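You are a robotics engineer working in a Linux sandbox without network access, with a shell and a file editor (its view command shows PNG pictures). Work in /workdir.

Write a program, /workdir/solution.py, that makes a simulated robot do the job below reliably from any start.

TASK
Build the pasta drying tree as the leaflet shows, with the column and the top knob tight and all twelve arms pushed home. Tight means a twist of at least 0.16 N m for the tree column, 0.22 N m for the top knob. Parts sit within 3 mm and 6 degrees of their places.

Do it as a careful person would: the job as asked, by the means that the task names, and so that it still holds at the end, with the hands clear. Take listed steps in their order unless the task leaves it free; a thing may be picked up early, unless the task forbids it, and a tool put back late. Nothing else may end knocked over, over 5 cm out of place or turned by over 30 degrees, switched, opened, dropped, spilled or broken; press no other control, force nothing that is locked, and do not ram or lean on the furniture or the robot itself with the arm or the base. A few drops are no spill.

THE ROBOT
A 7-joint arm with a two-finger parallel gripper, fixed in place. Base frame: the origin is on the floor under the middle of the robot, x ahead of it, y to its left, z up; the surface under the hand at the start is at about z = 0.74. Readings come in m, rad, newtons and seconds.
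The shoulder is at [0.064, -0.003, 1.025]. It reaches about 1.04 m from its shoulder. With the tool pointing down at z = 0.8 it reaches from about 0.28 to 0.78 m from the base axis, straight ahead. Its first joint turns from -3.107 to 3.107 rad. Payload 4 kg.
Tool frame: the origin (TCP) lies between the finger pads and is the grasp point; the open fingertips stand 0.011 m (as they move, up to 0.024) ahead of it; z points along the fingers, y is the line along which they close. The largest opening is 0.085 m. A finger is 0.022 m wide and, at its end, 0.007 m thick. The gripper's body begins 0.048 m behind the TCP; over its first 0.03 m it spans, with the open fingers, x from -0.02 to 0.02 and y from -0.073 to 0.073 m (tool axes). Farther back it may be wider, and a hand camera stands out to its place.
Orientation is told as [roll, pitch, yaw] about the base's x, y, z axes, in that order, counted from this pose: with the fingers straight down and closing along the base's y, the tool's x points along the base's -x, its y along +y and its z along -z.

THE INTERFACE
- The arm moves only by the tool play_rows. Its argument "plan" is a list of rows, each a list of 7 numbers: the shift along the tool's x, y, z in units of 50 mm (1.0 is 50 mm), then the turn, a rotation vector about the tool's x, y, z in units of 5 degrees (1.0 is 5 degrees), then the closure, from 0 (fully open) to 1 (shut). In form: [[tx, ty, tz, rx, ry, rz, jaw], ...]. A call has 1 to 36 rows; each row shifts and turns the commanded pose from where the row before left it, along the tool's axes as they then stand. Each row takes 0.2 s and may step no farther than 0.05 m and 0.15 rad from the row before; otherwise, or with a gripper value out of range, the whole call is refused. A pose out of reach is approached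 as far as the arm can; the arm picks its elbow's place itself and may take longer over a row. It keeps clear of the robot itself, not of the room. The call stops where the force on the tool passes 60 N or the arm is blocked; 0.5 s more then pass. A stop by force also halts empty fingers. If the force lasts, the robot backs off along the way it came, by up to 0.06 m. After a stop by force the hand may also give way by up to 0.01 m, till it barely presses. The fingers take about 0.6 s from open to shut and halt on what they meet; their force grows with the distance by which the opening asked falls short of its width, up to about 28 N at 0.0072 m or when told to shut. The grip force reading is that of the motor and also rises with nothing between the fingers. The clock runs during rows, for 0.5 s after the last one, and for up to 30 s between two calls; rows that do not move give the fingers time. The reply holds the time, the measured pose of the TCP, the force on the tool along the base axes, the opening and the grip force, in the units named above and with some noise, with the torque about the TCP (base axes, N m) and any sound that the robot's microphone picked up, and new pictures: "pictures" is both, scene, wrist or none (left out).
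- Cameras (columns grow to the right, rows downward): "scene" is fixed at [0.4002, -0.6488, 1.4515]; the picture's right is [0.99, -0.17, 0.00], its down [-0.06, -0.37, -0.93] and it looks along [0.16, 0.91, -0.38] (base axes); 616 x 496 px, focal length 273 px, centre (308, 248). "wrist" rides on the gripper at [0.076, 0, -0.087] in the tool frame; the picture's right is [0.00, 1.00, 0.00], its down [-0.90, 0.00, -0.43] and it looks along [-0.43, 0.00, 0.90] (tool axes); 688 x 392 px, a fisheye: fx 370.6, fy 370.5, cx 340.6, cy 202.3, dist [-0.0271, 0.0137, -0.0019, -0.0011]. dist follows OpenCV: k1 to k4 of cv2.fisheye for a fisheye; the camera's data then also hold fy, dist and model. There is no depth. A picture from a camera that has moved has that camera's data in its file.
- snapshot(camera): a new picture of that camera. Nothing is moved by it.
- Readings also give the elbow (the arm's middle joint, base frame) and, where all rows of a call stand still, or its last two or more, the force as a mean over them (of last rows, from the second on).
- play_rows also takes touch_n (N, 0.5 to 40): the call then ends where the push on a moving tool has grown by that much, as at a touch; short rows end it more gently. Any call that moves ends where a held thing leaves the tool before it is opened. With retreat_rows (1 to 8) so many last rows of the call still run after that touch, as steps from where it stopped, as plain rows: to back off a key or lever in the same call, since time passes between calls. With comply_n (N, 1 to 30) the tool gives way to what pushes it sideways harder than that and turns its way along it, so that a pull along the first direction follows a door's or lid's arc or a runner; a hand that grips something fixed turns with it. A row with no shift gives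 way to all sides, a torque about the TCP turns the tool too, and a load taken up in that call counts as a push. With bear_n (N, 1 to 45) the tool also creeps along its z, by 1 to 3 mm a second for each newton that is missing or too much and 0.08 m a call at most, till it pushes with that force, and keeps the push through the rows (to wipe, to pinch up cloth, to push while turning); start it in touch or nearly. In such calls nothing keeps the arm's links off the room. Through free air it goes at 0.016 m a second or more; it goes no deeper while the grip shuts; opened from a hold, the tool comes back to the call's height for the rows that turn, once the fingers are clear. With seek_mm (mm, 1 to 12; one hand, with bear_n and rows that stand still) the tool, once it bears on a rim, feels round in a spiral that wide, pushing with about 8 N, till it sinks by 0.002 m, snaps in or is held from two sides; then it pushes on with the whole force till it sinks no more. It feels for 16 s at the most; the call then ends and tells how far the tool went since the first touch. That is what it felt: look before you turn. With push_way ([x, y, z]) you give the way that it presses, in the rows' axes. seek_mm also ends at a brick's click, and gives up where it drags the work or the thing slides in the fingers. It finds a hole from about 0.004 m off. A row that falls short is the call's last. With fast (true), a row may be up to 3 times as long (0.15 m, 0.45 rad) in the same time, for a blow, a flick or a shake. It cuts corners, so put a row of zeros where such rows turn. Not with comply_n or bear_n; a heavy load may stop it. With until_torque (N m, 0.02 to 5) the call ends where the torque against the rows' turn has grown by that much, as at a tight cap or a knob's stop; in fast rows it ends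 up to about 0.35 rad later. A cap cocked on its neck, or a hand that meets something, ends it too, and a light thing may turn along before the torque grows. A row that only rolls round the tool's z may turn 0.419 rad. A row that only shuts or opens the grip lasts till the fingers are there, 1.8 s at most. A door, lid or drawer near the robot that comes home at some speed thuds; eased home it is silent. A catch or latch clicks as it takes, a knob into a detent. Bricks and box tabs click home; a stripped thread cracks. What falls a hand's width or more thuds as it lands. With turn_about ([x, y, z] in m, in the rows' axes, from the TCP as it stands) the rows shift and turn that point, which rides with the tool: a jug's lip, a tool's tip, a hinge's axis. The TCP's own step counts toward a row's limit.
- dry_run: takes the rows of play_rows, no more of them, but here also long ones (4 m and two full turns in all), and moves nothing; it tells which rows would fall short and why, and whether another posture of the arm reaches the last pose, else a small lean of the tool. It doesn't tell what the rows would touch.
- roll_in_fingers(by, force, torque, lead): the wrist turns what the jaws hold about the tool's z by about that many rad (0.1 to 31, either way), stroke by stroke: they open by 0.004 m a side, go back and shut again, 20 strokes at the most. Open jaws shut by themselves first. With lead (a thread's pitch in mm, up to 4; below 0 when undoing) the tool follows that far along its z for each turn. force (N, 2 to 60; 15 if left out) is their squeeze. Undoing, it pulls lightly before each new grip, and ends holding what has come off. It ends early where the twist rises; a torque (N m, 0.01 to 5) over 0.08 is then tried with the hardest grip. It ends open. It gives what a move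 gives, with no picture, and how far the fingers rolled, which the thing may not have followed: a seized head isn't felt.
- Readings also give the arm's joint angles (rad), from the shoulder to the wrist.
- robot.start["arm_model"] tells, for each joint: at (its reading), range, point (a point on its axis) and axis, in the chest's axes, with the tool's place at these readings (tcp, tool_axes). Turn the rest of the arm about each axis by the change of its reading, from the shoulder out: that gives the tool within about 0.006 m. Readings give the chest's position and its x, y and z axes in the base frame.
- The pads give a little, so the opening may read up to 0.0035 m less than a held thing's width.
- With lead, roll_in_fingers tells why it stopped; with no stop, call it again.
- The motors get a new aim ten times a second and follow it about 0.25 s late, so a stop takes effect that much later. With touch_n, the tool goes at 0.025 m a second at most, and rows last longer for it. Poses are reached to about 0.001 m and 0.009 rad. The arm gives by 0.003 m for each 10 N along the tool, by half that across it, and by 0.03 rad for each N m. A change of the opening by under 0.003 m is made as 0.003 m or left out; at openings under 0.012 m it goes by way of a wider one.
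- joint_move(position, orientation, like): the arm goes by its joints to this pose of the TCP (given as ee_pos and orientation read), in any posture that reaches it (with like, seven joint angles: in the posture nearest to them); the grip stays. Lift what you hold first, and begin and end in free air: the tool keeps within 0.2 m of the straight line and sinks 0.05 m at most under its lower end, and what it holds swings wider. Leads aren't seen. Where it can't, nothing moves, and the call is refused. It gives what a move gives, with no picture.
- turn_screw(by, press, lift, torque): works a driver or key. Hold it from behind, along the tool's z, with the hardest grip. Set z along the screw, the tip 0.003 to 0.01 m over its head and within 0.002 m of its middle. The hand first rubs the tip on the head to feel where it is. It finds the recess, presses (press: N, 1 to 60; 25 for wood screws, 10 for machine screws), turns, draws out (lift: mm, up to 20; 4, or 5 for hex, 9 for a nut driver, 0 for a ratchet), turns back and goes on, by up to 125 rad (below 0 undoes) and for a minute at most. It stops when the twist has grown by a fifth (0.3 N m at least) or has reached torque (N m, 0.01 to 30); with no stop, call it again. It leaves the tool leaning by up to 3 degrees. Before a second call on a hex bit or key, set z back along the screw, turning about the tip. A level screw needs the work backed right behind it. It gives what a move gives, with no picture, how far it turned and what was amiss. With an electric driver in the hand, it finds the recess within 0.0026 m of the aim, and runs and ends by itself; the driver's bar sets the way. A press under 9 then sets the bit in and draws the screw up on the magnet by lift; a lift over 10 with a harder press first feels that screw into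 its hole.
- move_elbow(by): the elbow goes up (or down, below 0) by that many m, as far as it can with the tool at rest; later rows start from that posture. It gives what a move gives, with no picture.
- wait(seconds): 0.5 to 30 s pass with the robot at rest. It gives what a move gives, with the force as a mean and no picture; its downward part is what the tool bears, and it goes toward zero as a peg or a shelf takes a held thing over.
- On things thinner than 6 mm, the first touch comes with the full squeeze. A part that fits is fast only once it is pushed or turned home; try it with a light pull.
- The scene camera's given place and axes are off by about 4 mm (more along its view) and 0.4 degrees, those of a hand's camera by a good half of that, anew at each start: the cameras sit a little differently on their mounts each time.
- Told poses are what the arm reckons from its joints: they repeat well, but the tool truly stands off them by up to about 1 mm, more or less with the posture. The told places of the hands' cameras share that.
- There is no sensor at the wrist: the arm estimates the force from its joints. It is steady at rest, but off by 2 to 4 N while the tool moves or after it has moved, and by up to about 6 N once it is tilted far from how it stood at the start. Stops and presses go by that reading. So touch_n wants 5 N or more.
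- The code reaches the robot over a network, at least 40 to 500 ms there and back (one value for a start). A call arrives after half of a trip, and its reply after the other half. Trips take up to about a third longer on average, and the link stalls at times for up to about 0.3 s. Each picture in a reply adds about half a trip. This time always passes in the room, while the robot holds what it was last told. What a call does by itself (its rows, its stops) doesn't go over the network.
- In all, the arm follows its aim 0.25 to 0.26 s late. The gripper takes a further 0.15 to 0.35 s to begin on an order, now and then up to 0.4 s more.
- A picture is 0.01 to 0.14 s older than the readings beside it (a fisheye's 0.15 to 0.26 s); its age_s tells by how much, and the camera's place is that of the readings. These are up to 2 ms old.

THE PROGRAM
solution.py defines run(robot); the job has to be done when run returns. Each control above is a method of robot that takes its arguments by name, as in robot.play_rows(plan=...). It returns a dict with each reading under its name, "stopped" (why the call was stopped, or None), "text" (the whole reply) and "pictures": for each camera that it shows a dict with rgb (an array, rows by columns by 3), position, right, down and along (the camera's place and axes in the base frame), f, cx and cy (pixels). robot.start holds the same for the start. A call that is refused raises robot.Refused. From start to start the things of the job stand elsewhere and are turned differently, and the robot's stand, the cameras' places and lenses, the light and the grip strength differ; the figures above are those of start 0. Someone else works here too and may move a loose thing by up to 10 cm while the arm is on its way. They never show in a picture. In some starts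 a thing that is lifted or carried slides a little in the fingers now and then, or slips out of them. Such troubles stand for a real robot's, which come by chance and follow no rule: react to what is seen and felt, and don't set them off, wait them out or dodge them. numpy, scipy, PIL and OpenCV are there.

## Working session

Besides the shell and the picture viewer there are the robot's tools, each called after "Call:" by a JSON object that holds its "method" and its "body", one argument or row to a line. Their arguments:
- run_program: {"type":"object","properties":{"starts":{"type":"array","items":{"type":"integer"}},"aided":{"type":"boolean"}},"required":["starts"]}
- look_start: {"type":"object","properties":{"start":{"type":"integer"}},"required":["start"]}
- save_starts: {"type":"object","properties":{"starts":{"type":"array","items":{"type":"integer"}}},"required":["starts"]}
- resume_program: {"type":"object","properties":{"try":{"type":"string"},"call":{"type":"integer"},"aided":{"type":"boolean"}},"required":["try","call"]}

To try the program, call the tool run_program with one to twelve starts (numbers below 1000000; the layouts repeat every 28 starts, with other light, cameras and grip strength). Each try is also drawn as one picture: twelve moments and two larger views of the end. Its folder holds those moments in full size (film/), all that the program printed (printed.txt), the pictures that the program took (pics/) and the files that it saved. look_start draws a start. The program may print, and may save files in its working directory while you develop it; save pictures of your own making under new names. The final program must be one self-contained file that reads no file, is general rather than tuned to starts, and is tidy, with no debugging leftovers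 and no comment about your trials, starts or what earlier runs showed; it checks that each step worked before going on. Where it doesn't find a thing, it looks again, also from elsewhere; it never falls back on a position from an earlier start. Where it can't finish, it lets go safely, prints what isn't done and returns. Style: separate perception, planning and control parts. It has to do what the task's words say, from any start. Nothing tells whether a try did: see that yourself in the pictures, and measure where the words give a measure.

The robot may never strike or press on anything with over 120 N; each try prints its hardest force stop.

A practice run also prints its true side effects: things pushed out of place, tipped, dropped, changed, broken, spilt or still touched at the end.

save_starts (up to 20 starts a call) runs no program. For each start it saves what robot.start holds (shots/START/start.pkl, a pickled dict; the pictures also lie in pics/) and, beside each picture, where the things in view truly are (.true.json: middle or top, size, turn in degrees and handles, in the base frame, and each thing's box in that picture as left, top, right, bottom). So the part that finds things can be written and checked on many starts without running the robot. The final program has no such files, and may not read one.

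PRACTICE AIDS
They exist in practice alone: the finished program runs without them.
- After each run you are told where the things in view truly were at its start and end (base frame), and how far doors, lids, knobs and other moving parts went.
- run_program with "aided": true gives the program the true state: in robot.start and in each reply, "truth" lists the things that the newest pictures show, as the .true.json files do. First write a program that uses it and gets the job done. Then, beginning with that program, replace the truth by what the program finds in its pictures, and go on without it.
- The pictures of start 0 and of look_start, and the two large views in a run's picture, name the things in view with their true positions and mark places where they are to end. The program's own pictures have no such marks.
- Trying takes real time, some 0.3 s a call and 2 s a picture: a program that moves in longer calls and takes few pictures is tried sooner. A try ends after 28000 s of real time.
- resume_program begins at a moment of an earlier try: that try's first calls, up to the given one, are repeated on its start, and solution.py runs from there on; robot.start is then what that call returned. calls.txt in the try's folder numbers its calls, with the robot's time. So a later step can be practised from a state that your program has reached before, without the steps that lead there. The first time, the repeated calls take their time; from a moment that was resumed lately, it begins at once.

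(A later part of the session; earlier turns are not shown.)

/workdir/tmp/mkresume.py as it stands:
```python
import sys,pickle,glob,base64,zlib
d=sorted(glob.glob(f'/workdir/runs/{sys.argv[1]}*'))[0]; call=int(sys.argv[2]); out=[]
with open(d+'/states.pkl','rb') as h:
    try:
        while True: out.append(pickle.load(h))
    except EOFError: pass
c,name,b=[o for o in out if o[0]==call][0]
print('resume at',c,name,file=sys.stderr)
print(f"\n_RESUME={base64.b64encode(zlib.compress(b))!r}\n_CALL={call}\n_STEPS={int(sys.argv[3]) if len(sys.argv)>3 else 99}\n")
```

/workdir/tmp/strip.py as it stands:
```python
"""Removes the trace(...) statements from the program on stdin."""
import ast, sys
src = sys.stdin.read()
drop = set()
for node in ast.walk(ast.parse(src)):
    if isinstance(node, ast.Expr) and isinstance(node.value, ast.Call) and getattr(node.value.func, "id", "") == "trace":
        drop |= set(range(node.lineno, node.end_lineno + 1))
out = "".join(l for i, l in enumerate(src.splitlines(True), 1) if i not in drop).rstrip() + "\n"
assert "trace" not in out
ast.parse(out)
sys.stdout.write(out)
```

```bash
cd /workdir; ls; ls runs | tail -12; wc -l src/*.py; cat build.sh
```

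```text
build.sh
exp
pics
runs
shots
solution.py
src
start0
tmp
074_start616
074_start617
074_start618
074_start619
074_start620
074_start621
075_start616
075_start622
075_start623
075_start624
075_start625
075_start626
    97 src/00_head.py
   263 src/10_geometry.py
   513 src/20_views.py
   320 src/30_finding.py
   233 src/40_planning.py
   438 src/50_grasps.py
   192 src/60_control.py
   292 src/70_looking.py
   420 src/80_hands.py
   168 src/90_job.py
  2936 total
#!/bin/bash
# usage: build.sh [debug|final|resume RUN CALL [STEPS] [exp.py]|experiment.py]
cd /workdir
case "$1" in
 final) cat src/[0-9]*.py | python3 tmp/strip.py > solution.py;;
 debug|"") cat src/[0-9]*.py exp/trace.py > solution.py;;
 resume) (cat src/[0-9]*.py $5; python3 tmp/mkresume.py $2 $3 $4; cat exp/trace.py) > solution.py;;
 *) cat src/[0-9]*.py "$@" exp/trace.py > solution.py;;
esac
python3 -c "import ast;ast.parse(open('/workdir/solution.py').read())"
(cat src/[0-9]*.py; echo; echo "def trace(*a): print(*[np.round(v,4) if isinstance(v,(float,np.ndarray)) else v for v in a])") > tmp/lib.py
```

```bash
cd /workdir; cat src/00_head.py src/10_geometry.py src/90_job.py
```

```text
"""Builds the pasta drying tree of the leaflet.

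Order of the leaflet: column on the marble base; three times a hub and a spacer, each hub
turned 30 degrees further anticlockwise; the top knob; four arms per hub, from the bottom up.

Parts of this file: dimensions, geometry, perception, planning, control, the job.
All lengths are in metres, angles in radians, and places in the robot's base frame.
"""
import contextlib
import copy
import functools
import itertools
from dataclasses import dataclass, field, replace

import cv2
import numpy as np
from scipy import ndimage
from scipy.spatial.transform import Rotation

# ======================================================================================
# Dimensions
# ======================================================================================


@dataclass(frozen=True)
class Kind:
    """A kind of part. All are round about their own z axis, which starts at their foot."""
    name: str
    colour: str
    profile: tuple          # (height, radius) along the outline of the coloured portion
    blocks: tuple           # (from, to, radius) of the cylinders that enclose the whole part
    grip_width: float = 0.0
    reversible: bool = False
    slope: float = 0.0      # how its axis rises when it lies on its side

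    @property
    def length(self):
        return self.blocks[-1][1]

    @property
    def radius(self):
        return max(block[2] for block in self.blocks)


BASE = Kind("base", "white", ((0.021, 0.085), (0.024, 0.082)), ((0, 0.024, 0.085), (0.024, 0.038, 0.005)))
COLUMN = Kind("column", "wood",
              ((0, 0.026), (0.008, 0.026), (0.022, 0.015), (0.108, 0.015), (0.116, 0.02), (0.12, 0.02)),
              ((0, 0.02, 0.026), (0.02, 0.11, 0.015), (0.11, 0.12, 0.02), (0.12, 0.28, 0.004)), 0.030, False, -0.06)
ROD = Kind("rod", "usable", ((0, 0.004), (0.16, 0.004)), ((0, 0.16, 0.004),), 0.008)
HUB = Kind("hub", "brown", ((0, 0.028), (0.028, 0.028)), ((0, 0.028, 0.028),), 0.056, True)
SPACER = Kind("spacer", "wood", ((0, 0.014), (0.02, 0.014)), ((0, 0.02, 0.014),), 0.028, True)
KNOB = Kind("knob", "green",
            ((0, 0.012), (0.008, 0.012), (0.012, 0.0154), (0.018, 0.0175), (0.024, 0.0175), (0.030, 0.0154),
             (0.035, 0.011), (0.039, 0.003)), ((0, 0.039, 0.018),), 0.034)
ARM = Kind("arm", "wood", ((0, 0.0045), (0.0015, 0.006), (0.1585, 0.006), (0.16, 0.0045)),
           ((0, 0.16, 0.006),), 0.012, True)

KIT = {COLUMN: 1, HUB: 3, SPACER: 3, KNOB: 1, ARM: 12}

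TABLE_Z = 0.74
BASE_HEIGHT, SHOULDER_HEIGHT = 0.024, 0.12
HOLE_RADIUS, HOLE_BOTTOM = 0.0066, 0.0095
ARM_BEARING = 0.0125        # over what length a hole bears an arm that is home
KNOB_CENTRE, THREAD_PITCH = 0.021, 0.00125
FREE_DROP = 0.0085          # how far the column and the knob go over their screws before the threads meet
PROTRUSION = 0.0024         # how far an arm may be seen to stand out and still count as home
HUB_STAGGER, ARM_DROOP = np.radians(30), np.radians(3.5)
COLUMN_TORQUE, KNOB_TORQUE = 0.16, 0.22
RACK_LENGTH, RACK_WIDTH, RACK_HEIGHT, RACK_FLOOR, RAIL_OFFSET = 0.26, 0.12, 0.022, 0.006, 0.052
LEAFLET_WIDTH, LEAFLET_HEIGHT, LEAFLET_LEAN = 0.42, 0.30, 0.33

MAX_OPENING, PAD_WIDTH, PAD_CENTRE, SET_DOWN_GAP = 0.0853, 0.022, 0.018, 0.005
CAMERA_PLACE = np.array([0.076, 0.0, -0.087])
CAMERA_REACH = np.radians(52.5)     # how far off the tool's z the hand camera sees, past the fingers

UP = np.array([0.0, 0.0, 1.0])
TOOL_DOWN = np.diag([-1.0, 1.0, -1.0])
FELL_SHORT = "it fell short"
TORQUE_MET = "torque"       # the word in the reason of every stop at a torque that was asked for


class Trouble(Exception):
    """A step did not work; the message says what was seen or felt."""


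class NoWay(Trouble):
    """A pose cannot be reached."""


class Lost(Trouble):
    """A thing is not where it was last seen."""


class BadGrip(Trouble):
    """The part in the hand cannot be fitted as it is held."""


# ======================================================================================
# Geometry
# ======================================================================================

def unit(v):
    v = np.asarray(v, float)
    return v / np.maximum(np.linalg.norm(v, axis=-1, keepdims=True), 1e-12)


def dot(a, b):
    return np.sum(a * b, axis=-1)


def ramp(x, low, high):
    """0 up to low and 1 from high on; high may be the smaller one."""
    return np.clip((x - low) / (high - low), 0, 1)


def wrap(angle, period=2 * np.pi):
    return (np.asarray(angle) + period / 2) % period - period / 2


def heading(angle):
    """Level unit vector(s) at this angle from the x axis."""
    angle = np.asarray(angle, float)
    return np.stack([np.cos(angle), np.sin(angle), np.zeros_like(angle)], -1)


def bearing(v):
    return np.arctan2(v[..., 1], v[..., 0])


def at_height(point, z):
    return np.array([point[0], point[1], z], float)


def level_distance(a, b):
    return np.hypot(a[..., 0] - b[..., 0], a[..., 1] - b[..., 1])


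def about(axis, angle):
    """Rotation matrix, or stack of them, about the coordinate axis 0, 1 or 2."""
    angle = np.asarray(angle, float)
    i, j = (axis + 1) % 3, (axis + 2) % 3
    m = np.zeros(angle.shape + (3, 3))
    m[..., axis, axis] = 1.0
    m[..., i, i] = m[..., j, j] = np.cos(angle)
    m[..., j, i] = np.sin(angle)
    m[..., i, j] = -np.sin(angle)
    return m


def turn_matrix(rotvec):
    return Rotation.from_rotvec(rotvec).as_matrix()


def turn_vector(matrix):
    return Rotation.from_matrix(matrix).as_rotvec()


def axes_along(direction):
    """Axes whose z is this direction and whose y is level."""
    return about(2, bearing(direction)) @ about(1, np.arccos(np.clip(unit(direction)[2], -1, 1)))


def tool_axes(camera_side, lean=0.0):
    """Axes of the downward tool with the hand camera towards the bearing camera_side.

    A positive lean moves the wrist to the camera's side.
    """
    return about(2, camera_side) @ about(1, lean) @ about(0, np.pi)


@dataclass
class Pose:
    """A place and axes (columns); both may be stacks."""
    p: np.ndarray
    R: np.ndarray

    def __matmul__(self, other):
        return Pose(self.p + (self.R @ other.p[..., None])[..., 0], self.R @ other.R)

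    def __getitem__(self, index):
        return Pose(self.p[index], self.R[index])

    def inverse(self):
        back = np.swapaxes(self.R, -1, -2)
        return Pose(-(back @ self.p[..., None])[..., 0], back)

    @property
    def axis(self):
        return self.R[..., 2]

    def world(self, local):
        return self.p + np.asarray(local) @ self.R.T

    def local(self, point):
        return (np.asarray(point) - self.p) @ self.R

    def shifted(self, by):
        return Pose(self.p + by, self.R)

    def advanced(self, distance):
        """Shifted along its own z."""
        return self.shifted(distance * self.axis)

    def turned(self, centre, rotvec):
        m = turn_matrix(rotvec)
        return Pose(centre + m @ (self.p - centre), m @ self.R)

    def towards(self, other, fraction):
        step = turn_vector(other.R @ self.R.T)
        return Pose(self.p + fraction * (other.p - self.p), turn_matrix(fraction * step) @ self.R)

    def gap(self, other):
        return (float(np.linalg.norm(other.p - self.p)),
                float(np.linalg.norm(turn_vector(other.R @ self.R.T))))


def upright(place, yaw=0.0):
    return Pose(np.asarray(place, float), about(2, yaw))


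def spin(angle):
    """The pure turn(s) about z."""
    return Pose(np.zeros(np.shape(angle) + (3,)), about(2, angle))


def stack(poses):
    return Pose(np.array([s.p for s in poses]), np.array([s.R for s in poses]))


def holding(local, point, R):
    """The pose with axes R that brings its point local to point."""
    return Pose(np.asarray(point) - R @ np.asarray(local), R)


def carried(poses, spheres):
    """Where a stack of poses takes these points or spheres."""
    return poses.p[..., None, :] + spheres[:, :3] @ np.swapaxes(poses.R, -1, -2)


def cylinder_distance(local, low, high, radius):
    radial = np.hypot(local[..., 0], local[..., 1]) - radius
    axial = np.abs(local[..., 2] - (low + high) / 2) - (high - low) / 2
    return np.hypot(np.maximum(radial, 0), np.maximum(axial, 0)) + np.minimum(np.maximum(radial, axial), 0)


@dataclass(eq=False)
class Part:
    """A part with the pose of its foot; support is the share of its outline that was seen."""
    kind: Kind
    pose: Pose
    support: float = 0.0

    @property
    def middle(self):
        return self.pose.advanced(self.kind.length / 2).p

    @property
    def standing(self):
        return self.pose.axis[2] > 0.9

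    @property
    def plumb(self):
        return self.pose.axis[2] > 0.9999

    def reversed(self):
        return self.pose @ Pose(self.kind.length * UP, about(0, np.pi))

    def core(self):
        """Points along the axis of the coloured portion."""
        return self.pose.world(np.outer(np.linspace(0.1, 0.9, 7) * self.kind.profile[-1][0], UP))

    def distance(self, pts):
        local = self.pose.local(pts)
        return np.min([cylinder_distance(local, *block) for block in self.kind.blocks], axis=0)

    def hulls(self):
        """Sets of points whose convex hulls enclose the part."""
        round_ = heading(np.linspace(0, 2 * np.pi, 12, endpoint=False))
        return [self.pose.world(np.vstack([(radius + 0.003) * round_ + z * UP for z in np.linspace(low, high, 4)]))
                for low, high, radius in self.kind.blocks]

    def spheres(self):
        """Rows of (x, y, z, radius) that enclose the part."""
        rows = []
        for low, high, radius in self.kind.blocks:
            inset = min(radius, high - low) / 2
            heights = np.linspace(low + inset, high - inset, int((high - low) / max(radius, 0.008) / 1.5) + 1)
            rows += [(*self.pose.advanced(z).p, radius) for z in heights]
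        return np.array(rows)


def lying(kind, ground, yaw):
    """A part on its side, with the middle of its coloured portion over this point of the ground."""
    heights, radii = np.array(kind.profile).T
    centre = heights[-1] / 2
    rise = np.max(radii * np.cos(kind.slope) - (heights - centre) * np.sin(kind.slope))
    return Part(kind, holding(centre * UP, ground + rise * UP, axes_along(heading(yaw) + np.tan(kind.slope) * UP)))


def stacked(parts):
    """One part with the outline of these parts, which stand one on the other."""
    foot = parts[0].pose.p
    profile = [(z + part.pose.p[2] - foot[2], radius) for part in parts for z, radius in part.kind.profile]
    profile = tuple((z + 1e-5 * i, radius) for i, (z, radius) in enumerate(profile))
    return Part(Kind("tree", "timber", profile, ((0, profile[-1][0], HUB.radius),)), upright(foot))


def stack_height(level):
    """The height of the foot of a hub; for level 3 that of the knob."""
    return TABLE_Z + BASE_HEIGHT + SHOULDER_HEIGHT + level * (HUB.length + SPACER.length)


def hole_poses(hub_pose):
    """The poses of level arms that are fully in the four holes of a hub."""
    ways = heading(bearing(hub_pose.R[:, 0]) + np.arange(4) * np.pi / 2)
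    return [Pose(hub_pose.advanced(HUB.length / 2).p + HOLE_BOTTOM * way, axes_along(way)) for way in ways]


def mouth_of(hole):
    return hole.advanced(HUB.radius - HOLE_BOTTOM).p


def hanging(hole, out=0.0, swing=0.0):
    """An arm in the hole with this pose; the further it stands out, the more it droops. It may be swung aside."""
    droop = ARM_DROOP * ARM_BEARING / (ARM_BEARING - out)
    return Part(ARM, hole.advanced(out).turned(mouth_of(hole), droop * np.cross(UP, hole.axis) + swing * UP))


@dataclass(eq=False)
class Box:
    pose: Pose
    half: np.ndarray

    def distance(self, pts):
        d = np.abs(self.pose.local(pts)) - self.half
        return np.linalg.norm(np.maximum(d, 0), axis=-1) + np.minimum(d.max(-1), 0)

    def hulls(self):
        return [self.pose.world(self.half * list(itertools.product(np.linspace(-1, 1, 5), repeat=3)))]

    def covers(self, pts, margin=0.0):
        """Whether the points lie over or under this upright box, widened by the margin."""
        return np.all(np.abs(self.pose.local(pts)[..., :2]) < self.half[:2] + margin, axis=-1)


@dataclass(eq=False)
class Wall:
    """Everything behind a plane."""
    point: np.ndarray
    normal: np.ndarray

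    def distance(self, pts):
        return (pts - self.point) @ self.normal


def fingertip_reach(opening):
    """How far the fingertips stand ahead of the TCP; the fingers swing on 57.5 mm links."""
    return float(np.sqrt(0.0575 ** 2 - (opening / 2 - 0.0057) ** 2)) - 0.033


# ======================================================================================
# The job
# ======================================================================================

class Job:
    """The steps of the leaflet. Each can be begun again after trouble."""

    LEVELS = ("bottom", "middle", "top")
    ATTEMPTS, YAW_TOLERANCE = 10, np.radians(3)

    def __init__(self, robot):
        self.arm = Arm(robot)
        self.scene = Scene(self.arm.kin.shoulder)
        self.planner = GraspPlanner(self.arm.kin, self.scene)
        self.eyes = Eyes(self.arm, self.scene, self.planner)
        self.hands = Hands(self.arm, self.eyes)
        self.left = list(self.steps())

    def steps(self):
        yield "looking over the table", self.eyes.survey
        yield "setting the column on its stud", self.set_column
        yield "screwing the column tight", self.screw_column
        for level, name in enumerate(self.LEVELS):
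            yield f"fitting the {name} hub", functools.partial(self.fit_hub, level)
            yield f"fitting the {name} spacer", functools.partial(self.fit_spacer, level)
        yield "staggering the hubs", self.stagger_hubs
        yield "setting the knob on the rod", self.set_knob
        yield "screwing the knob tight", self.screw_knob
        yield "making room at the arms", self.free_arms
        for (level, name), count in itertools.product(enumerate(self.LEVELS), range(1, 5)):
            yield f"fitting arm {count} of the {name} hub", functools.partial(self.fit_arms, level, count)
        yield "checking that all arms are home", self.check_arms

    def work(self):
        """Does the steps in their order, up to one that keeps failing."""
        while self.left and self.persist(*self.left[0]):
            del self.left[0]

    def persist(self, name, step):
        trace("STEP", name)
        trouble = None
        for attempt in range(self.ATTEMPTS):
            try:
                if trouble and self.scene.base:
                    self.recover(trouble, thorough=attempt > 1 and attempt % 2 == 0)
                step()
                return True
            except Trouble as error:
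                trouble = error
            except (ValueError, IndexError) as error:
                trouble = Lost(f"the pictures gave too little to compute with ({error})")
            print(f"Trouble while {name}: {trouble}.")
            trace("TROUBLE", trouble)
        return False

    def recover(self, trouble, thorough):
        """Gives up a bad grip, and looks over the table again if something is not in its place."""
        if self.arm.held and isinstance(trouble, BadGrip):
            self.hands.put_aside()
        if thorough or isinstance(trouble, Lost):
            self.eyes.take_stock(self.eyes.sweep())
        if self.arm.held and thorough:
            self.hands.put_aside()

    def stand_clear(self):
        """Puts down what is still held and takes the hand up and away from the tree."""
        arm = self.arm
        with contextlib.suppress(Trouble):
            if arm.held:
                self.hands.put_aside()
        with contextlib.suppress(Trouble):
            if self.scene.base and arm.pose.p[2] < stack_height(3) + 0.07:
                self.eyes.look_down_on(self.scene.on_axis(stack_height(3)), wrap(arm.posture()[5]), 0.25)

    def rod(self):
        return Part(ROD, upright(self.scene.on_axis(stack_height(0))))

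    def set_column(self):
        if not self.scene.built(COLUMN):
            self.hands.mount(COLUMN, self.scene.base, TABLE_Z + BASE.length - FREE_DROP)
        self.eyes.confirm(self.scene.built(COLUMN)[0])

    def screw_column(self):
        self.screw_tight(self.hands.screw_column, self.scene.built(COLUMN)[0])

    def screw_tight(self, screw, part):
        if not any(screw(part) for _ in range(4)):
            raise Trouble(f"the {part.kind.name} does not get tight")
        self.eyes.check_tree()

    def fit_hub(self, level):
        hubs = self.scene.built(HUB)
        if len(hubs) == level:
            yaw = bearing(hubs[-1].pose.R[:, 0]) + HUB_STAGGER if hubs else self.planner.first_hub_yaw()
            self.hands.mount(HUB, self.rod(), stack_height(level), yaw)
        hub = self.scene.built(HUB)[level]
        self.eyes.confirm(hub)
        if (turn := self.eyes.hole_turn(hub, [self.eyes.latest])) is not None:
            self.eyes.turn_hubs({hub: turn})

    def fit_spacer(self, level):
        if len(self.scene.built(SPACER)) == level:
            self.hands.mount(SPACER, self.rod(), stack_height(level) + HUB.length)
        self.eyes.confirm(self.scene.built(SPACER)[level])

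    def stagger_hubs(self):
        """Turns the upper hubs until each stands 30 degrees on from the one below."""
        hubs = self.scene.built(HUB)
        for _ in range(6):
            if not self.eyes.check_tree():
                raise Trouble("the holes of a hub are not seen")
            yaws = np.array([bearing(hub.pose.R[:, 0]) for hub in hubs])
            errors = wrap(yaws - yaws[0] - HUB_STAGGER * np.arange(3), np.pi / 2)
            if np.ptp(errors) < self.YAW_TOLERANCE:
                return
            wrong = 1 if abs(errors[1]) > self.YAW_TOLERANCE / 2 else 2
            self.hands.turn_hub(hubs[wrong], -errors[wrong])
        raise Trouble("the hubs do not stay staggered")

    def set_knob(self):
        if not self.scene.built(KNOB):
            self.hands.mount(KNOB, self.rod(), stack_height(0) + ROD.length - FREE_DROP)
        self.eyes.confirm(self.scene.built(KNOB)[0])

    def screw_knob(self):
        self.screw_tight(self.hands.screw_knob, self.scene.built(KNOB)[0])

    def free_arms(self):
        """Pushes out the arms that lie cornered, while the tree is still slim; what fails is left for later."""
        for _ in range(3):
            cornered = [arm for arm in self.scene.of_kind(ARM) if self.planner.cornered(arm)]
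            if not cornered:
                break
            try:
                self.hands.shove(max(cornered, key=self.scene.trust))
            except Trouble as trouble:
                print(f"Trouble while making room at an arm: {trouble}.")
                trace("TROUBLE", trouble)
                self.eyes.take_stock(self.eyes.sweep())

    def fit_arms(self, level, count):
        hub = self.scene.built(HUB)[level]
        while len(self.scene.arms_of(hub)) < count:
            self.hands.plug_in(hub)
            for _ in range(2):
                if standing_out := self.scene.standing_out(2 * PROTRUSION):
                    self.hands.push_home(standing_out[0])

    def check_arms(self):
        """Looks at all arms; fits those that are missing and pushes home those that stand out."""
        for _ in range(KIT[ARM]):
            self.eyes.inspect_arms()
            if standing_out := self.scene.standing_out(PROTRUSION):
                self.hands.push_home(standing_out[0])
            elif len(self.scene.built(ARM)) == KIT[ARM]:
                return
            for level in range(3):
                self.fit_arms(level, 4)
        raise Trouble("not all arms stay home")


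def run(robot):
    job = Job(robot)
    try:
        job.work()
    finally:
        job.stand_clear()
        print("Not done: " + "; ".join(name for name, _ in job.left) + "." if job.left else "The tree is built.")
```

```bash
cd /workdir; cat src/80_hands.py
```

```text
# ======================================================================================
# Control: handling the parts
# ======================================================================================

class Hands:
    """Picks parts up, fits them and lets them go."""

    STROKE = 0.9

    def __init__(self, arm, eyes):
        self.arm, self.eyes, self.scene, self.planner = arm, eyes, eyes.scene, eyes.planner

    def go(self, pose, opening=None):
        self.arm.travel(pose, self.scene.obstacles(), opening)

    # ---- taking and leaving

    def fetch(self, kind, targets):
        """Sees to it that a part of this kind is held with a grasp that suits one of the targets."""
        arm, planner = self.arm, self.planner
        if arm.held and arm.held.kind is kind and planner.placings(arm.held, targets, arm.posture()):
            return
        if arm.held:
            self.put_aside()
        placing = planner.placing_table(kind, targets)
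        if placing.max() <= 0:
            raise NoWay(f"the place of the {kind.name} cannot be reached")
        for _ in range(4):
            if self.pick_up(kind, placing):
                return
            upturned = kind is KNOB and any(knob.pose.axis[2] < -0.3 for knob in self.scene.of_kind(KNOB))
            if self.pick_up(kind, planner.placing_table(kind, planner.free_places(kind, arm.pose.p, upturned)[::4])):
                self.put_aside()
            elif parts := self.scene.of_kind(kind):
                self.shove(max(parts, key=self.scene.trust))
            else:
                break
        raise Lost(f"no {kind.name} is seen where it can be picked up")

    def pick_up(self, kind, placing):
        """Picks up a part with a grasp that suits placing; returns whether there was room to take one."""
        arm, planner = self.arm, self.planner
        for _ in range(4):
            if not (pick := planner.next_pick(kind, placing, arm.posture())):
                break
            trace("pick", kind.name, pick.score, "lean", np.arccos(-pick.grasp.axis[2]), pick.grasp.p * 1e3)
            views = self.examine(pick)
            part = self.eyes.refit(pick.part, views)
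            as_thought = abs(part.pose.axis @ pick.part.pose.axis) > 0.95
            if as_thought and (pick := planner.best_pick(part, placing, arm.posture())):
                trace("   anew", pick.score, pick.opening * 1e3, "lean", np.arccos(-pick.grasp.axis[2]), pick.grasp.p * 1e3)
                if kind is HUB:
                    pick = pick.spun(self.eyes.hole_turn(Part(HUB, pick.frame), views) or 0.0)
                self.lift(pick)
                return True
        return False

    def examine(self, pick):
        """Close views of the part to be picked; the last one is from the start of the pick."""
        kind, views = pick.part.kind, []
        start = pick.tool.advanced(-self.planner.BACK_OFF)
        if not pick.part.plumb:
            options = list(itertools.product((-0.09, 0.09, -0.06, 0.06, 0.0), (0.02, 0.07, 0.14)))
            poses = [start.shifted(aside * start.R[:, 1] + rise * UP) for aside, rise in options]
            costs = [3 * rise - 6 * abs(aside) for aside, rise in options]
            views.append(self.eyes.look_from(poses, costs, pick.opening))
        elif kind is HUB and unit(start.world(CAMERA_PLACE) - pick.part.middle)[2] > 0.75:
            views.append(self.eyes.look_at(pick.part.middle, bearing(start.R[:, 0]), 0.9, 0.18))
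        self.go(start, pick.opening)
        return views + [self.eyes.look()]

    def lift(self, pick):
        part, start = pick.part, pick.tool.advanced(-self.planner.BACK_OFF)
        if np.any(np.array([*self.arm.pose.gap(start), abs(self.arm.opening - pick.opening)]) > (0.02, 0.12, 0.005)):
            self.go(start, pick.opening)
        try:
            self.take_hold(part.kind, pick.frame, pick.grasp)
        except Lost:
            self.scene.misses.append(part.middle)
            raise
        self.scene.loose.remove(part)
        self.arm.move(self.arm.aim.shifted(self.planner.LIFT * UP), step=0.012)

    def shove(self, part):
        """Pushes a part that cannot be picked up towards where it can, and looks where it has gone."""
        arm, eyes = self.arm, self.eyes
        part = eyes.refit(part, eyes.look_across(part))
        push, (above, *path) = ShovePlanner(self.planner, part).plan()
        trace("shove", part.middle * 1e3, path[0].p * 1e3, push.length * push.way * 1e3, push.turn, path[0].R.T.ravel())
        arm.grip(0)
        self.go(above)
        for pose in path:
            if arm.push(pose, step=0.004, touch_n=7):
                break
        trace("shoved", (arm.pose.p - path[-1].p) * 1e3, arm.force)
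        arm.move(arm.pose.shifted(-0.004 * push.way))
        arm.move(arm.aim.shifted(above.p - path[0].p))
        eyes.take_stock(eyes.look_across(push.outcome(part)) + eyes.sweep())

    def approach(self, pose):
        """Brings the open fingers round a part, the last stretch ready to stop at a touch."""
        self.arm.move(pose.advanced(-0.03))
        if self.arm.push(pose, step=0.005, touch_n=9) and self.arm.pose.gap(pose)[0] > 0.003:
            self.arm.move(pose.advanced(-0.05))
            raise Lost("the fingers met something on their way to a part")

    def close_on(self, kind, opening=0.0):
        self.arm.grip(opening)
        if not self.arm.grips(kind):
            width = self.arm.opening
            self.let_go(kind)
            raise Lost(f"the fingers closed to {1000 * width:.0f} mm and not on the {kind.name}")

    def take_hold(self, kind, frame, hold):
        """Grasps a part with this pose, so that it can be carried."""
        self.approach(frame @ hold)
        self.close_on(kind)
        error = (frame @ hold).inverse() @ self.arm.pose
        self.arm.held = Held(kind, hold @ Pose(error.p * (1, 0, 1), about(1, turn_vector(error.R)[1])))

    def let_go(self, kind):
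        """Opens the fingers and draws them back."""
        self.arm.held = None
        self.arm.grip(open_width(kind))
        self.arm.move(self.arm.aim.advanced(-self.planner.RETREAT), step=0.012)

    def bring(self, targets):
        """Carries the held part to the way in of one of the targets; returns the part's pose at that target."""
        held = self.arm.held
        for target, frame in self.planner.placings(held, targets, self.arm.posture())[:6]:
            with contextlib.suppress(NoWay):
                self.go((frame @ held.grasp).shifted(target.way_out))
                return frame
        raise BadGrip(f"the {held.kind.name} cannot be brought to its place as it is held")

    def put_aside(self):
        """Sets the held part down on a free spot of the table; on its side if it cannot be stood up as it is held."""
        arm, held = self.arm, self.arm.held
        try:
            frame = self.bring(self.planner.free_places(held.kind, arm.pose.p))
        except BadGrip:
            frame = self.bring(self.planner.free_places(held.kind, arm.pose.p, on_side=True))
        arm.move((frame @ held.grasp).shifted(0.03 * UP), step=0.012)
        arm.push((frame @ held.grasp).shifted(-(SET_DOWN_GAP + 0.003) * UP), step=0.004, touch_n=6)
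        arm.push(arm.pose.shifted(0.002 * UP))
        self.scene.loose.append(Part(held.kind, frame.shifted(-SET_DOWN_GAP * UP), 1.0))
        self.let_go(held.kind)

    # ---- the parts on the axis of the tree

    def foot_height(self):
        return self.arm.load().pose.p[2]

    def hover(self, target, post, in_doubt):
        """Brings the held part over the post, which has to be seen there; returns the part's pose at the target."""
        def centred(pose):
            return Pose(self.scene.on_axis(pose.p[2]), pose.R)

        frame = self.bring([replace(target, pose=centred(target.pose))])
        if self.eyes.sight_post(replace(post, pose=centred(post.pose)), in_doubt):
            frame = self.bring([replace(target, pose=centred(target.pose))])
        return centred(frame)

    def find_post(self, frame, top, tries):
        """Lowers the held part until the post with this top is in its bore.

        Returns the tool's pose for the part at the frame, or None if the bore was not found.
        The knob has to sink the furthest, because the rim of its bore also lets it sink when it is held askew.
        """
        arm, inside = self.arm, top - frame.p[2]
        enough = 0.75 * inside if arm.held.kind is KNOB else min(0.009, inside / 2)
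        across = unit(at_height(arm.pose.R[:, 1], 0))
        for offset in search_offsets(0.0018 * np.cross(UP, across), 0.0018 * across, tries):
            seated = (frame @ arm.held.grasp).shifted(offset)
            above = seated.shifted((inside + 0.005) * UP)
            arm.move(above)
            arm.push(above.shifted(-min(0.02, inside + 0.0115) * UP), step=0.003, touch_n=6)
            trace("peck", offset * 1e3, (self.foot_height() - top) * 1e3, arm.force)
            if self.foot_height() < top - enough:
                return seated
            if self.foot_height() > top + 0.003:
                break
            arm.move(above)
        arm.move(above.shifted(0.02 * UP))
        return None

    def lower(self, seated, rest):
        """Lowers the held part along its post until something bears it at about this height.

        A part that is held aslant binds on the post; it is eased up and tried at other tilts.
        """
        arm, foot = self.arm, self.arm.held.part(seated).pose.p
        across = unit(at_height(seated.R[:, 1], 0))
        for tilt in search_offsets(0.04 * across, 0.03 * np.cross(UP, across), 11):
            tilted = seated.turned(foot, tilt)
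            if tilt.any():
                trace("   binds", (self.foot_height() - rest) * 1e3, tilt * 100)
                arm.push(tilted.shifted((self.foot_height() + 0.003 - rest) * UP))
            for _ in range(2):
                arm.push(tilted.shifted(-0.007 * UP), step=0.005, touch_n=8)
                if self.foot_height() < rest + 0.006:
                    return

    def mount(self, kind, post, rest, yaw=0.0):
        """Fetches a part and leaves it on the post, with its foot at the height rest."""
        arm, top = self.arm, post.pose.p[2] + post.kind.length
        clear = top + (0.045 if kind is COLUMN else 0.025)
        target = Target(upright(self.scene.on_axis(rest), yaw), (clear - rest) * UP, kind is HUB)
        self.fetch(kind, [target])
        frame = target.pose
        try:
            for in_doubt, tries in ((False, 5), (True, 25)):
                frame = self.hover(target, post, in_doubt)
                if seated := self.find_post(frame, top, tries):
                    break
            else:
                raise BadGrip(f"the {kind.name} does not go on its post")
            if top - rest > FREE_DROP + 0.001:
                self.lower(seated, rest)
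            trace("rest", (self.foot_height() - rest) * 1e3, arm.force)
            if self.foot_height() < rest - 0.0045:
                arm.move(arm.pose.shifted((clear - self.foot_height()) * UP))
                raise Lost(f"there is nothing under the {kind.name}")
            arm.push(arm.pose.shifted(0.0012 * UP))
        except Lost:
            if arm.held or level_distance(arm.pose.p, frame.p) > 0.05:
                raise
        self.scene.mounted.append(Part(kind, frame))
        self.let_go(kind)

    def reach_round(self, part, holds, turn):
        """Brings the open fingers round a mounted part for turning it; earlier holds are preferred."""
        frame, hold = self.planner.mounted_grip(
            part, stack(holds), 0.1 * np.arange(len(holds)), self.arm.posture(), turn)
        self.go((frame @ hold).advanced(-self.planner.RETREAT), max(open_width(part.kind), 0.04))
        self.approach(frame @ hold)
        return frame, hold

    def turn_hub(self, hub, turn):
        """Turns a hub that sits on the rod."""
        holds = [grasp(HUB, lean, -0.005, level, high)
                 for lean, level in ((1.4, 0.013), (1.2, 0.01), (1.0, 0.007), (0.8, 0.004)) for high in (False, True)]
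        frame, hold = self.reach_round(hub, holds, turn)
        self.close_on(HUB)
        self.arm.play([frame @ spin(angle) @ hold for angle in np.linspace(0, turn, int(abs(turn) / 0.06) + 2)[1:]])
        hub.pose = hub.pose @ spin(turn)
        self.let_go(HUB)

    # ---- the threads

    def spin_down(self, part, hold, seat, torque):
        """Rolls a part down its thread to the height seat; returns whether the twist rose to the torque there.

        The open fingers stay round it.
        """
        left, stop = 2 * np.pi * (part.pose.p[2] - seat) / THREAD_PITCH + 8, None
        self.reach_round(part, [hold], -1.5)
        while left > 2 and not stop:
            self.arm.keep_elbow_up(0.05)
            angle, stop = self.arm.roll(min(left, 12.0), torque)
            left -= max(angle, 1.0)
        part.pose = upright(self.scene.on_axis(seat))
        return TORQUE_MET in (stop or "")

    def screw_knob(self, knob):
        """Screws the knob down and, once it bears its torque, well beyond that; returns whether it is tight."""
        tight = self.spin_down(knob, grasp(KNOB, 0.0, 0.0, KNOB_CENTRE - 0.012), stack_height(3), KNOB_TORQUE)
        if tight:
            self.arm.roll(1.0, 1.8 * KNOB_TORQUE)
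        self.let_go(KNOB)
        return tight

    def screw_column(self, column):
        """Spins the column down by its rod and tightens it by its shaft; returns whether it is tight.

        The torque on a leaning hand is only roughly known. So two short strokes in a row have to meet about twice
        the torque, and a last one goes on until the fingers slip, with a grip too light to turn the base.
        """
        self.spin_down(column, grasp(ROD, 0.0, 0.0, COLUMN.length - 0.035), TABLE_Z + BASE_HEIGHT, 0.1)
        self.let_go(ROD)
        holds = [grasp(COLUMN, lean, -0.009, 0.07) for lean in (0.85, 0.7, 1.1)]
        frame, hold = self.reach_round(column, holds, -self.STROKE)
        turns, firm = [], False
        while not firm and len(turns) < 10 and turns.count(np.inf) < 4:
            turns.append(self.stroke(frame, hold, 1.85 * COLUMN_TORQUE))
            firm = len(turns) > 1 and max(turns[-2:]) < 0.35
        if firm:
            self.stroke(frame, hold, 3.75 * COLUMN_TORQUE, COLUMN.grip_width - 0.005)
        self.let_go(COLUMN)
        return firm

    def stroke(self, frame, hold, torque, opening=0.0):
        """Turns the column slowly and goes back open; returns how soon it met the torque, infinite if it did not."""
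        arm = self.arm
        self.close_on(COLUMN, opening)
        stop = arm.play([frame @ spin(-angle) @ hold for angle in np.arange(0.04, self.STROKE, 0.04)],
                        until_torque=torque)
        turned = -turn_vector(arm.pose.R @ (frame @ hold).R.T)[2]
        trace("tighten", turned, stop, arm.reply["ft_torque"], arm.force, arm.reply["grip_force"])
        arm.grip(open_width(COLUMN))
        arm.play([frame @ spin(-angle) @ hold for angle in np.linspace(turned, 0, int(abs(turned) / 0.1) + 2)[1:]])
        return turned if TORQUE_MET in (stop or "") else np.inf

    # ---- the arms

    def plug_in(self, hub):
        """Fetches an arm and pushes it home in a free hole of the hub."""
        arm, scene = self.arm, self.scene
        targets = [hole_target(hole) for hole in scene.free_holes(hub)]
        self.fetch(ARM, targets)
        self.eyes.look()
        self.eyes.check_held()
        options = self.planner.placings(arm.held, targets, arm.posture())
        if not options:
            raise BadGrip("the arm cannot be brought to a hole as it is held")
        hole = self.eyes.measure_hole(hub, options[0][0].pose.axis)
        frame = self.bring([hole_target(hole)])
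        with contextlib.suppress(Lost):
            if not Insertion(arm, frame).from_outside():
                raise Trouble("the arm does not go into its hole")
        self.release_in(hole)

    def release_in(self, hole):
        """Lets an arm go in a hole and looks whether it is home; if in doubt, also from above."""
        scene = self.scene
        scene.mounted.append(hanging(hole))
        self.let_go(ARM)
        seen = self.eyes.hanging_in(hole, [self.eyes.look()])
        if seen and seen.support > 0.45 and scene.protrusion(seen) < 2 * PROTRUSION:
            scene.mounted[-1] = seen
        else:
            self.eyes.inspect_arms()
            if not any(part.distance(hole.advanced(0.04).p) < 0.004 for part in scene.built(ARM)):
                raise Lost("the arm is not in its hole")

    def push_home(self, part):
        """Takes hold of an arm that stands out of its hole, lifts it level and pushes it to the bottom."""
        holes = [hole for hub in self.scene.built(HUB) for hole in hole_poses(hub.pose)]
        hole = min(holes, key=lambda hole: part.distance(hole.advanced(0.03).p))
        part.support = 0.0
        frame, hold = self.planner.mounted_grip(part, *grasp_choices(ARM), self.arm.posture())
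        self.go((frame @ hold).advanced(-self.planner.RETREAT), open_width(ARM))
        self.take_hold(ARM, frame, hold)
        out = max(self.scene.protrusion(part), 0.0)
        level = frame.turned(mouth_of(hole), np.cross(frame.axis, hole.axis))
        self.scene.mounted.remove(part)
        with contextlib.suppress(Lost):
            self.arm.push(level @ self.arm.held.grasp)
            Insertion(self.arm, level.advanced(-out)).from_inside()
        self.release_in(hole)


class Insertion:
    """Pushes the held arm into a hole by feel; frame is its pose at the bottom. Depths count from there outwards.

    Resistance is the force reading plus a share for how far the tool lags behind its aim, which is less noisy.
    """

    OUTSIDE, ENTERED, NEARLY, PRESSED, FORCED = 0.025, 0.014, 0.0025, -0.0025, -0.0065
    STIFFNESS = 1500.0
    BIAS, TOUCH, RUBBING, BOTTOM = 2.5, 3.9, 5.8, 4.8

    def __init__(self, arm, frame):
        self.arm, self.way, self.home = arm, frame.axis, frame @ arm.held.grasp
        self.tare()

    def tare(self):
        self.free_force, self.free_lag = self.arm.force, self.arm.pose.p - self.arm.aim.p

    @property
    def depth(self):
        return (self.arm.pose.p - self.free_lag - self.home.p) @ self.way

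    def press(self, depth, step=0.002):
        """Aims the tip at this depth; returns the resistance."""
        self.arm.push(self.home.shifted(depth * self.way), step)
        force = self.arm.force - self.free_force
        trace("   press", depth * 1e3, "at", self.depth * 1e3, "F",
              np.array([force @ self.way, force @ np.cross(UP, self.way), force[2]]))
        return force @ self.way + self.STIFFNESS * (self.depth - depth)

    def give_way(self):
        """Follows the sideways force, which would wedge the arm in the hole."""
        force = self.arm.force - self.free_force
        aside = force - (force @ self.way) * self.way
        self.home = self.home.shifted(0.0004 * max(np.linalg.norm(aside) - 1.5, 0) * unit(aside))

    def ease_off(self):
        """Takes the push off: a tree that is let go while it is tipped flings the arm out."""
        for _ in range(5):
            if self.press(self.depth - 0.0005) < self.TOUCH:
                break

    def from_outside(self):
        """Feels for the hole and pushes on to its bottom; returns whether it got there, else it draws out."""
        first = self.home
        for offset in search_offsets(0.0018 * UP, 0.0018 * np.cross(UP, self.way), 13):
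            self.home = first.shifted(offset)
            self.press(self.OUTSIDE, 0.006)
            self.tare()
            trace("probe", offset * 1e3)
            if self.press(self.ENTERED) < self.RUBBING and self.from_inside():
                return True
            self.press(self.OUTSIDE, 0.005)
        self.press(0.035, 0.006)
        return False

    def from_inside(self):
        """Pushes on until something does more than rub; returns whether that was at the depth of the bottom."""
        for depth in np.arange(self.NEARLY, max(self.depth - 0.002, 2 * self.NEARLY), 0.0045)[::-1]:
            self.give_way()
            if (nearly := self.press(depth, 0.004)) > self.RUBBING:
                self.ease_off()
                return False
        self.give_way()
        felt = any(self.press(depth) > min(nearly, self.BIAS) + self.BOTTOM for depth in (self.PRESSED, self.FORCED))
        self.ease_off()
        return felt
```

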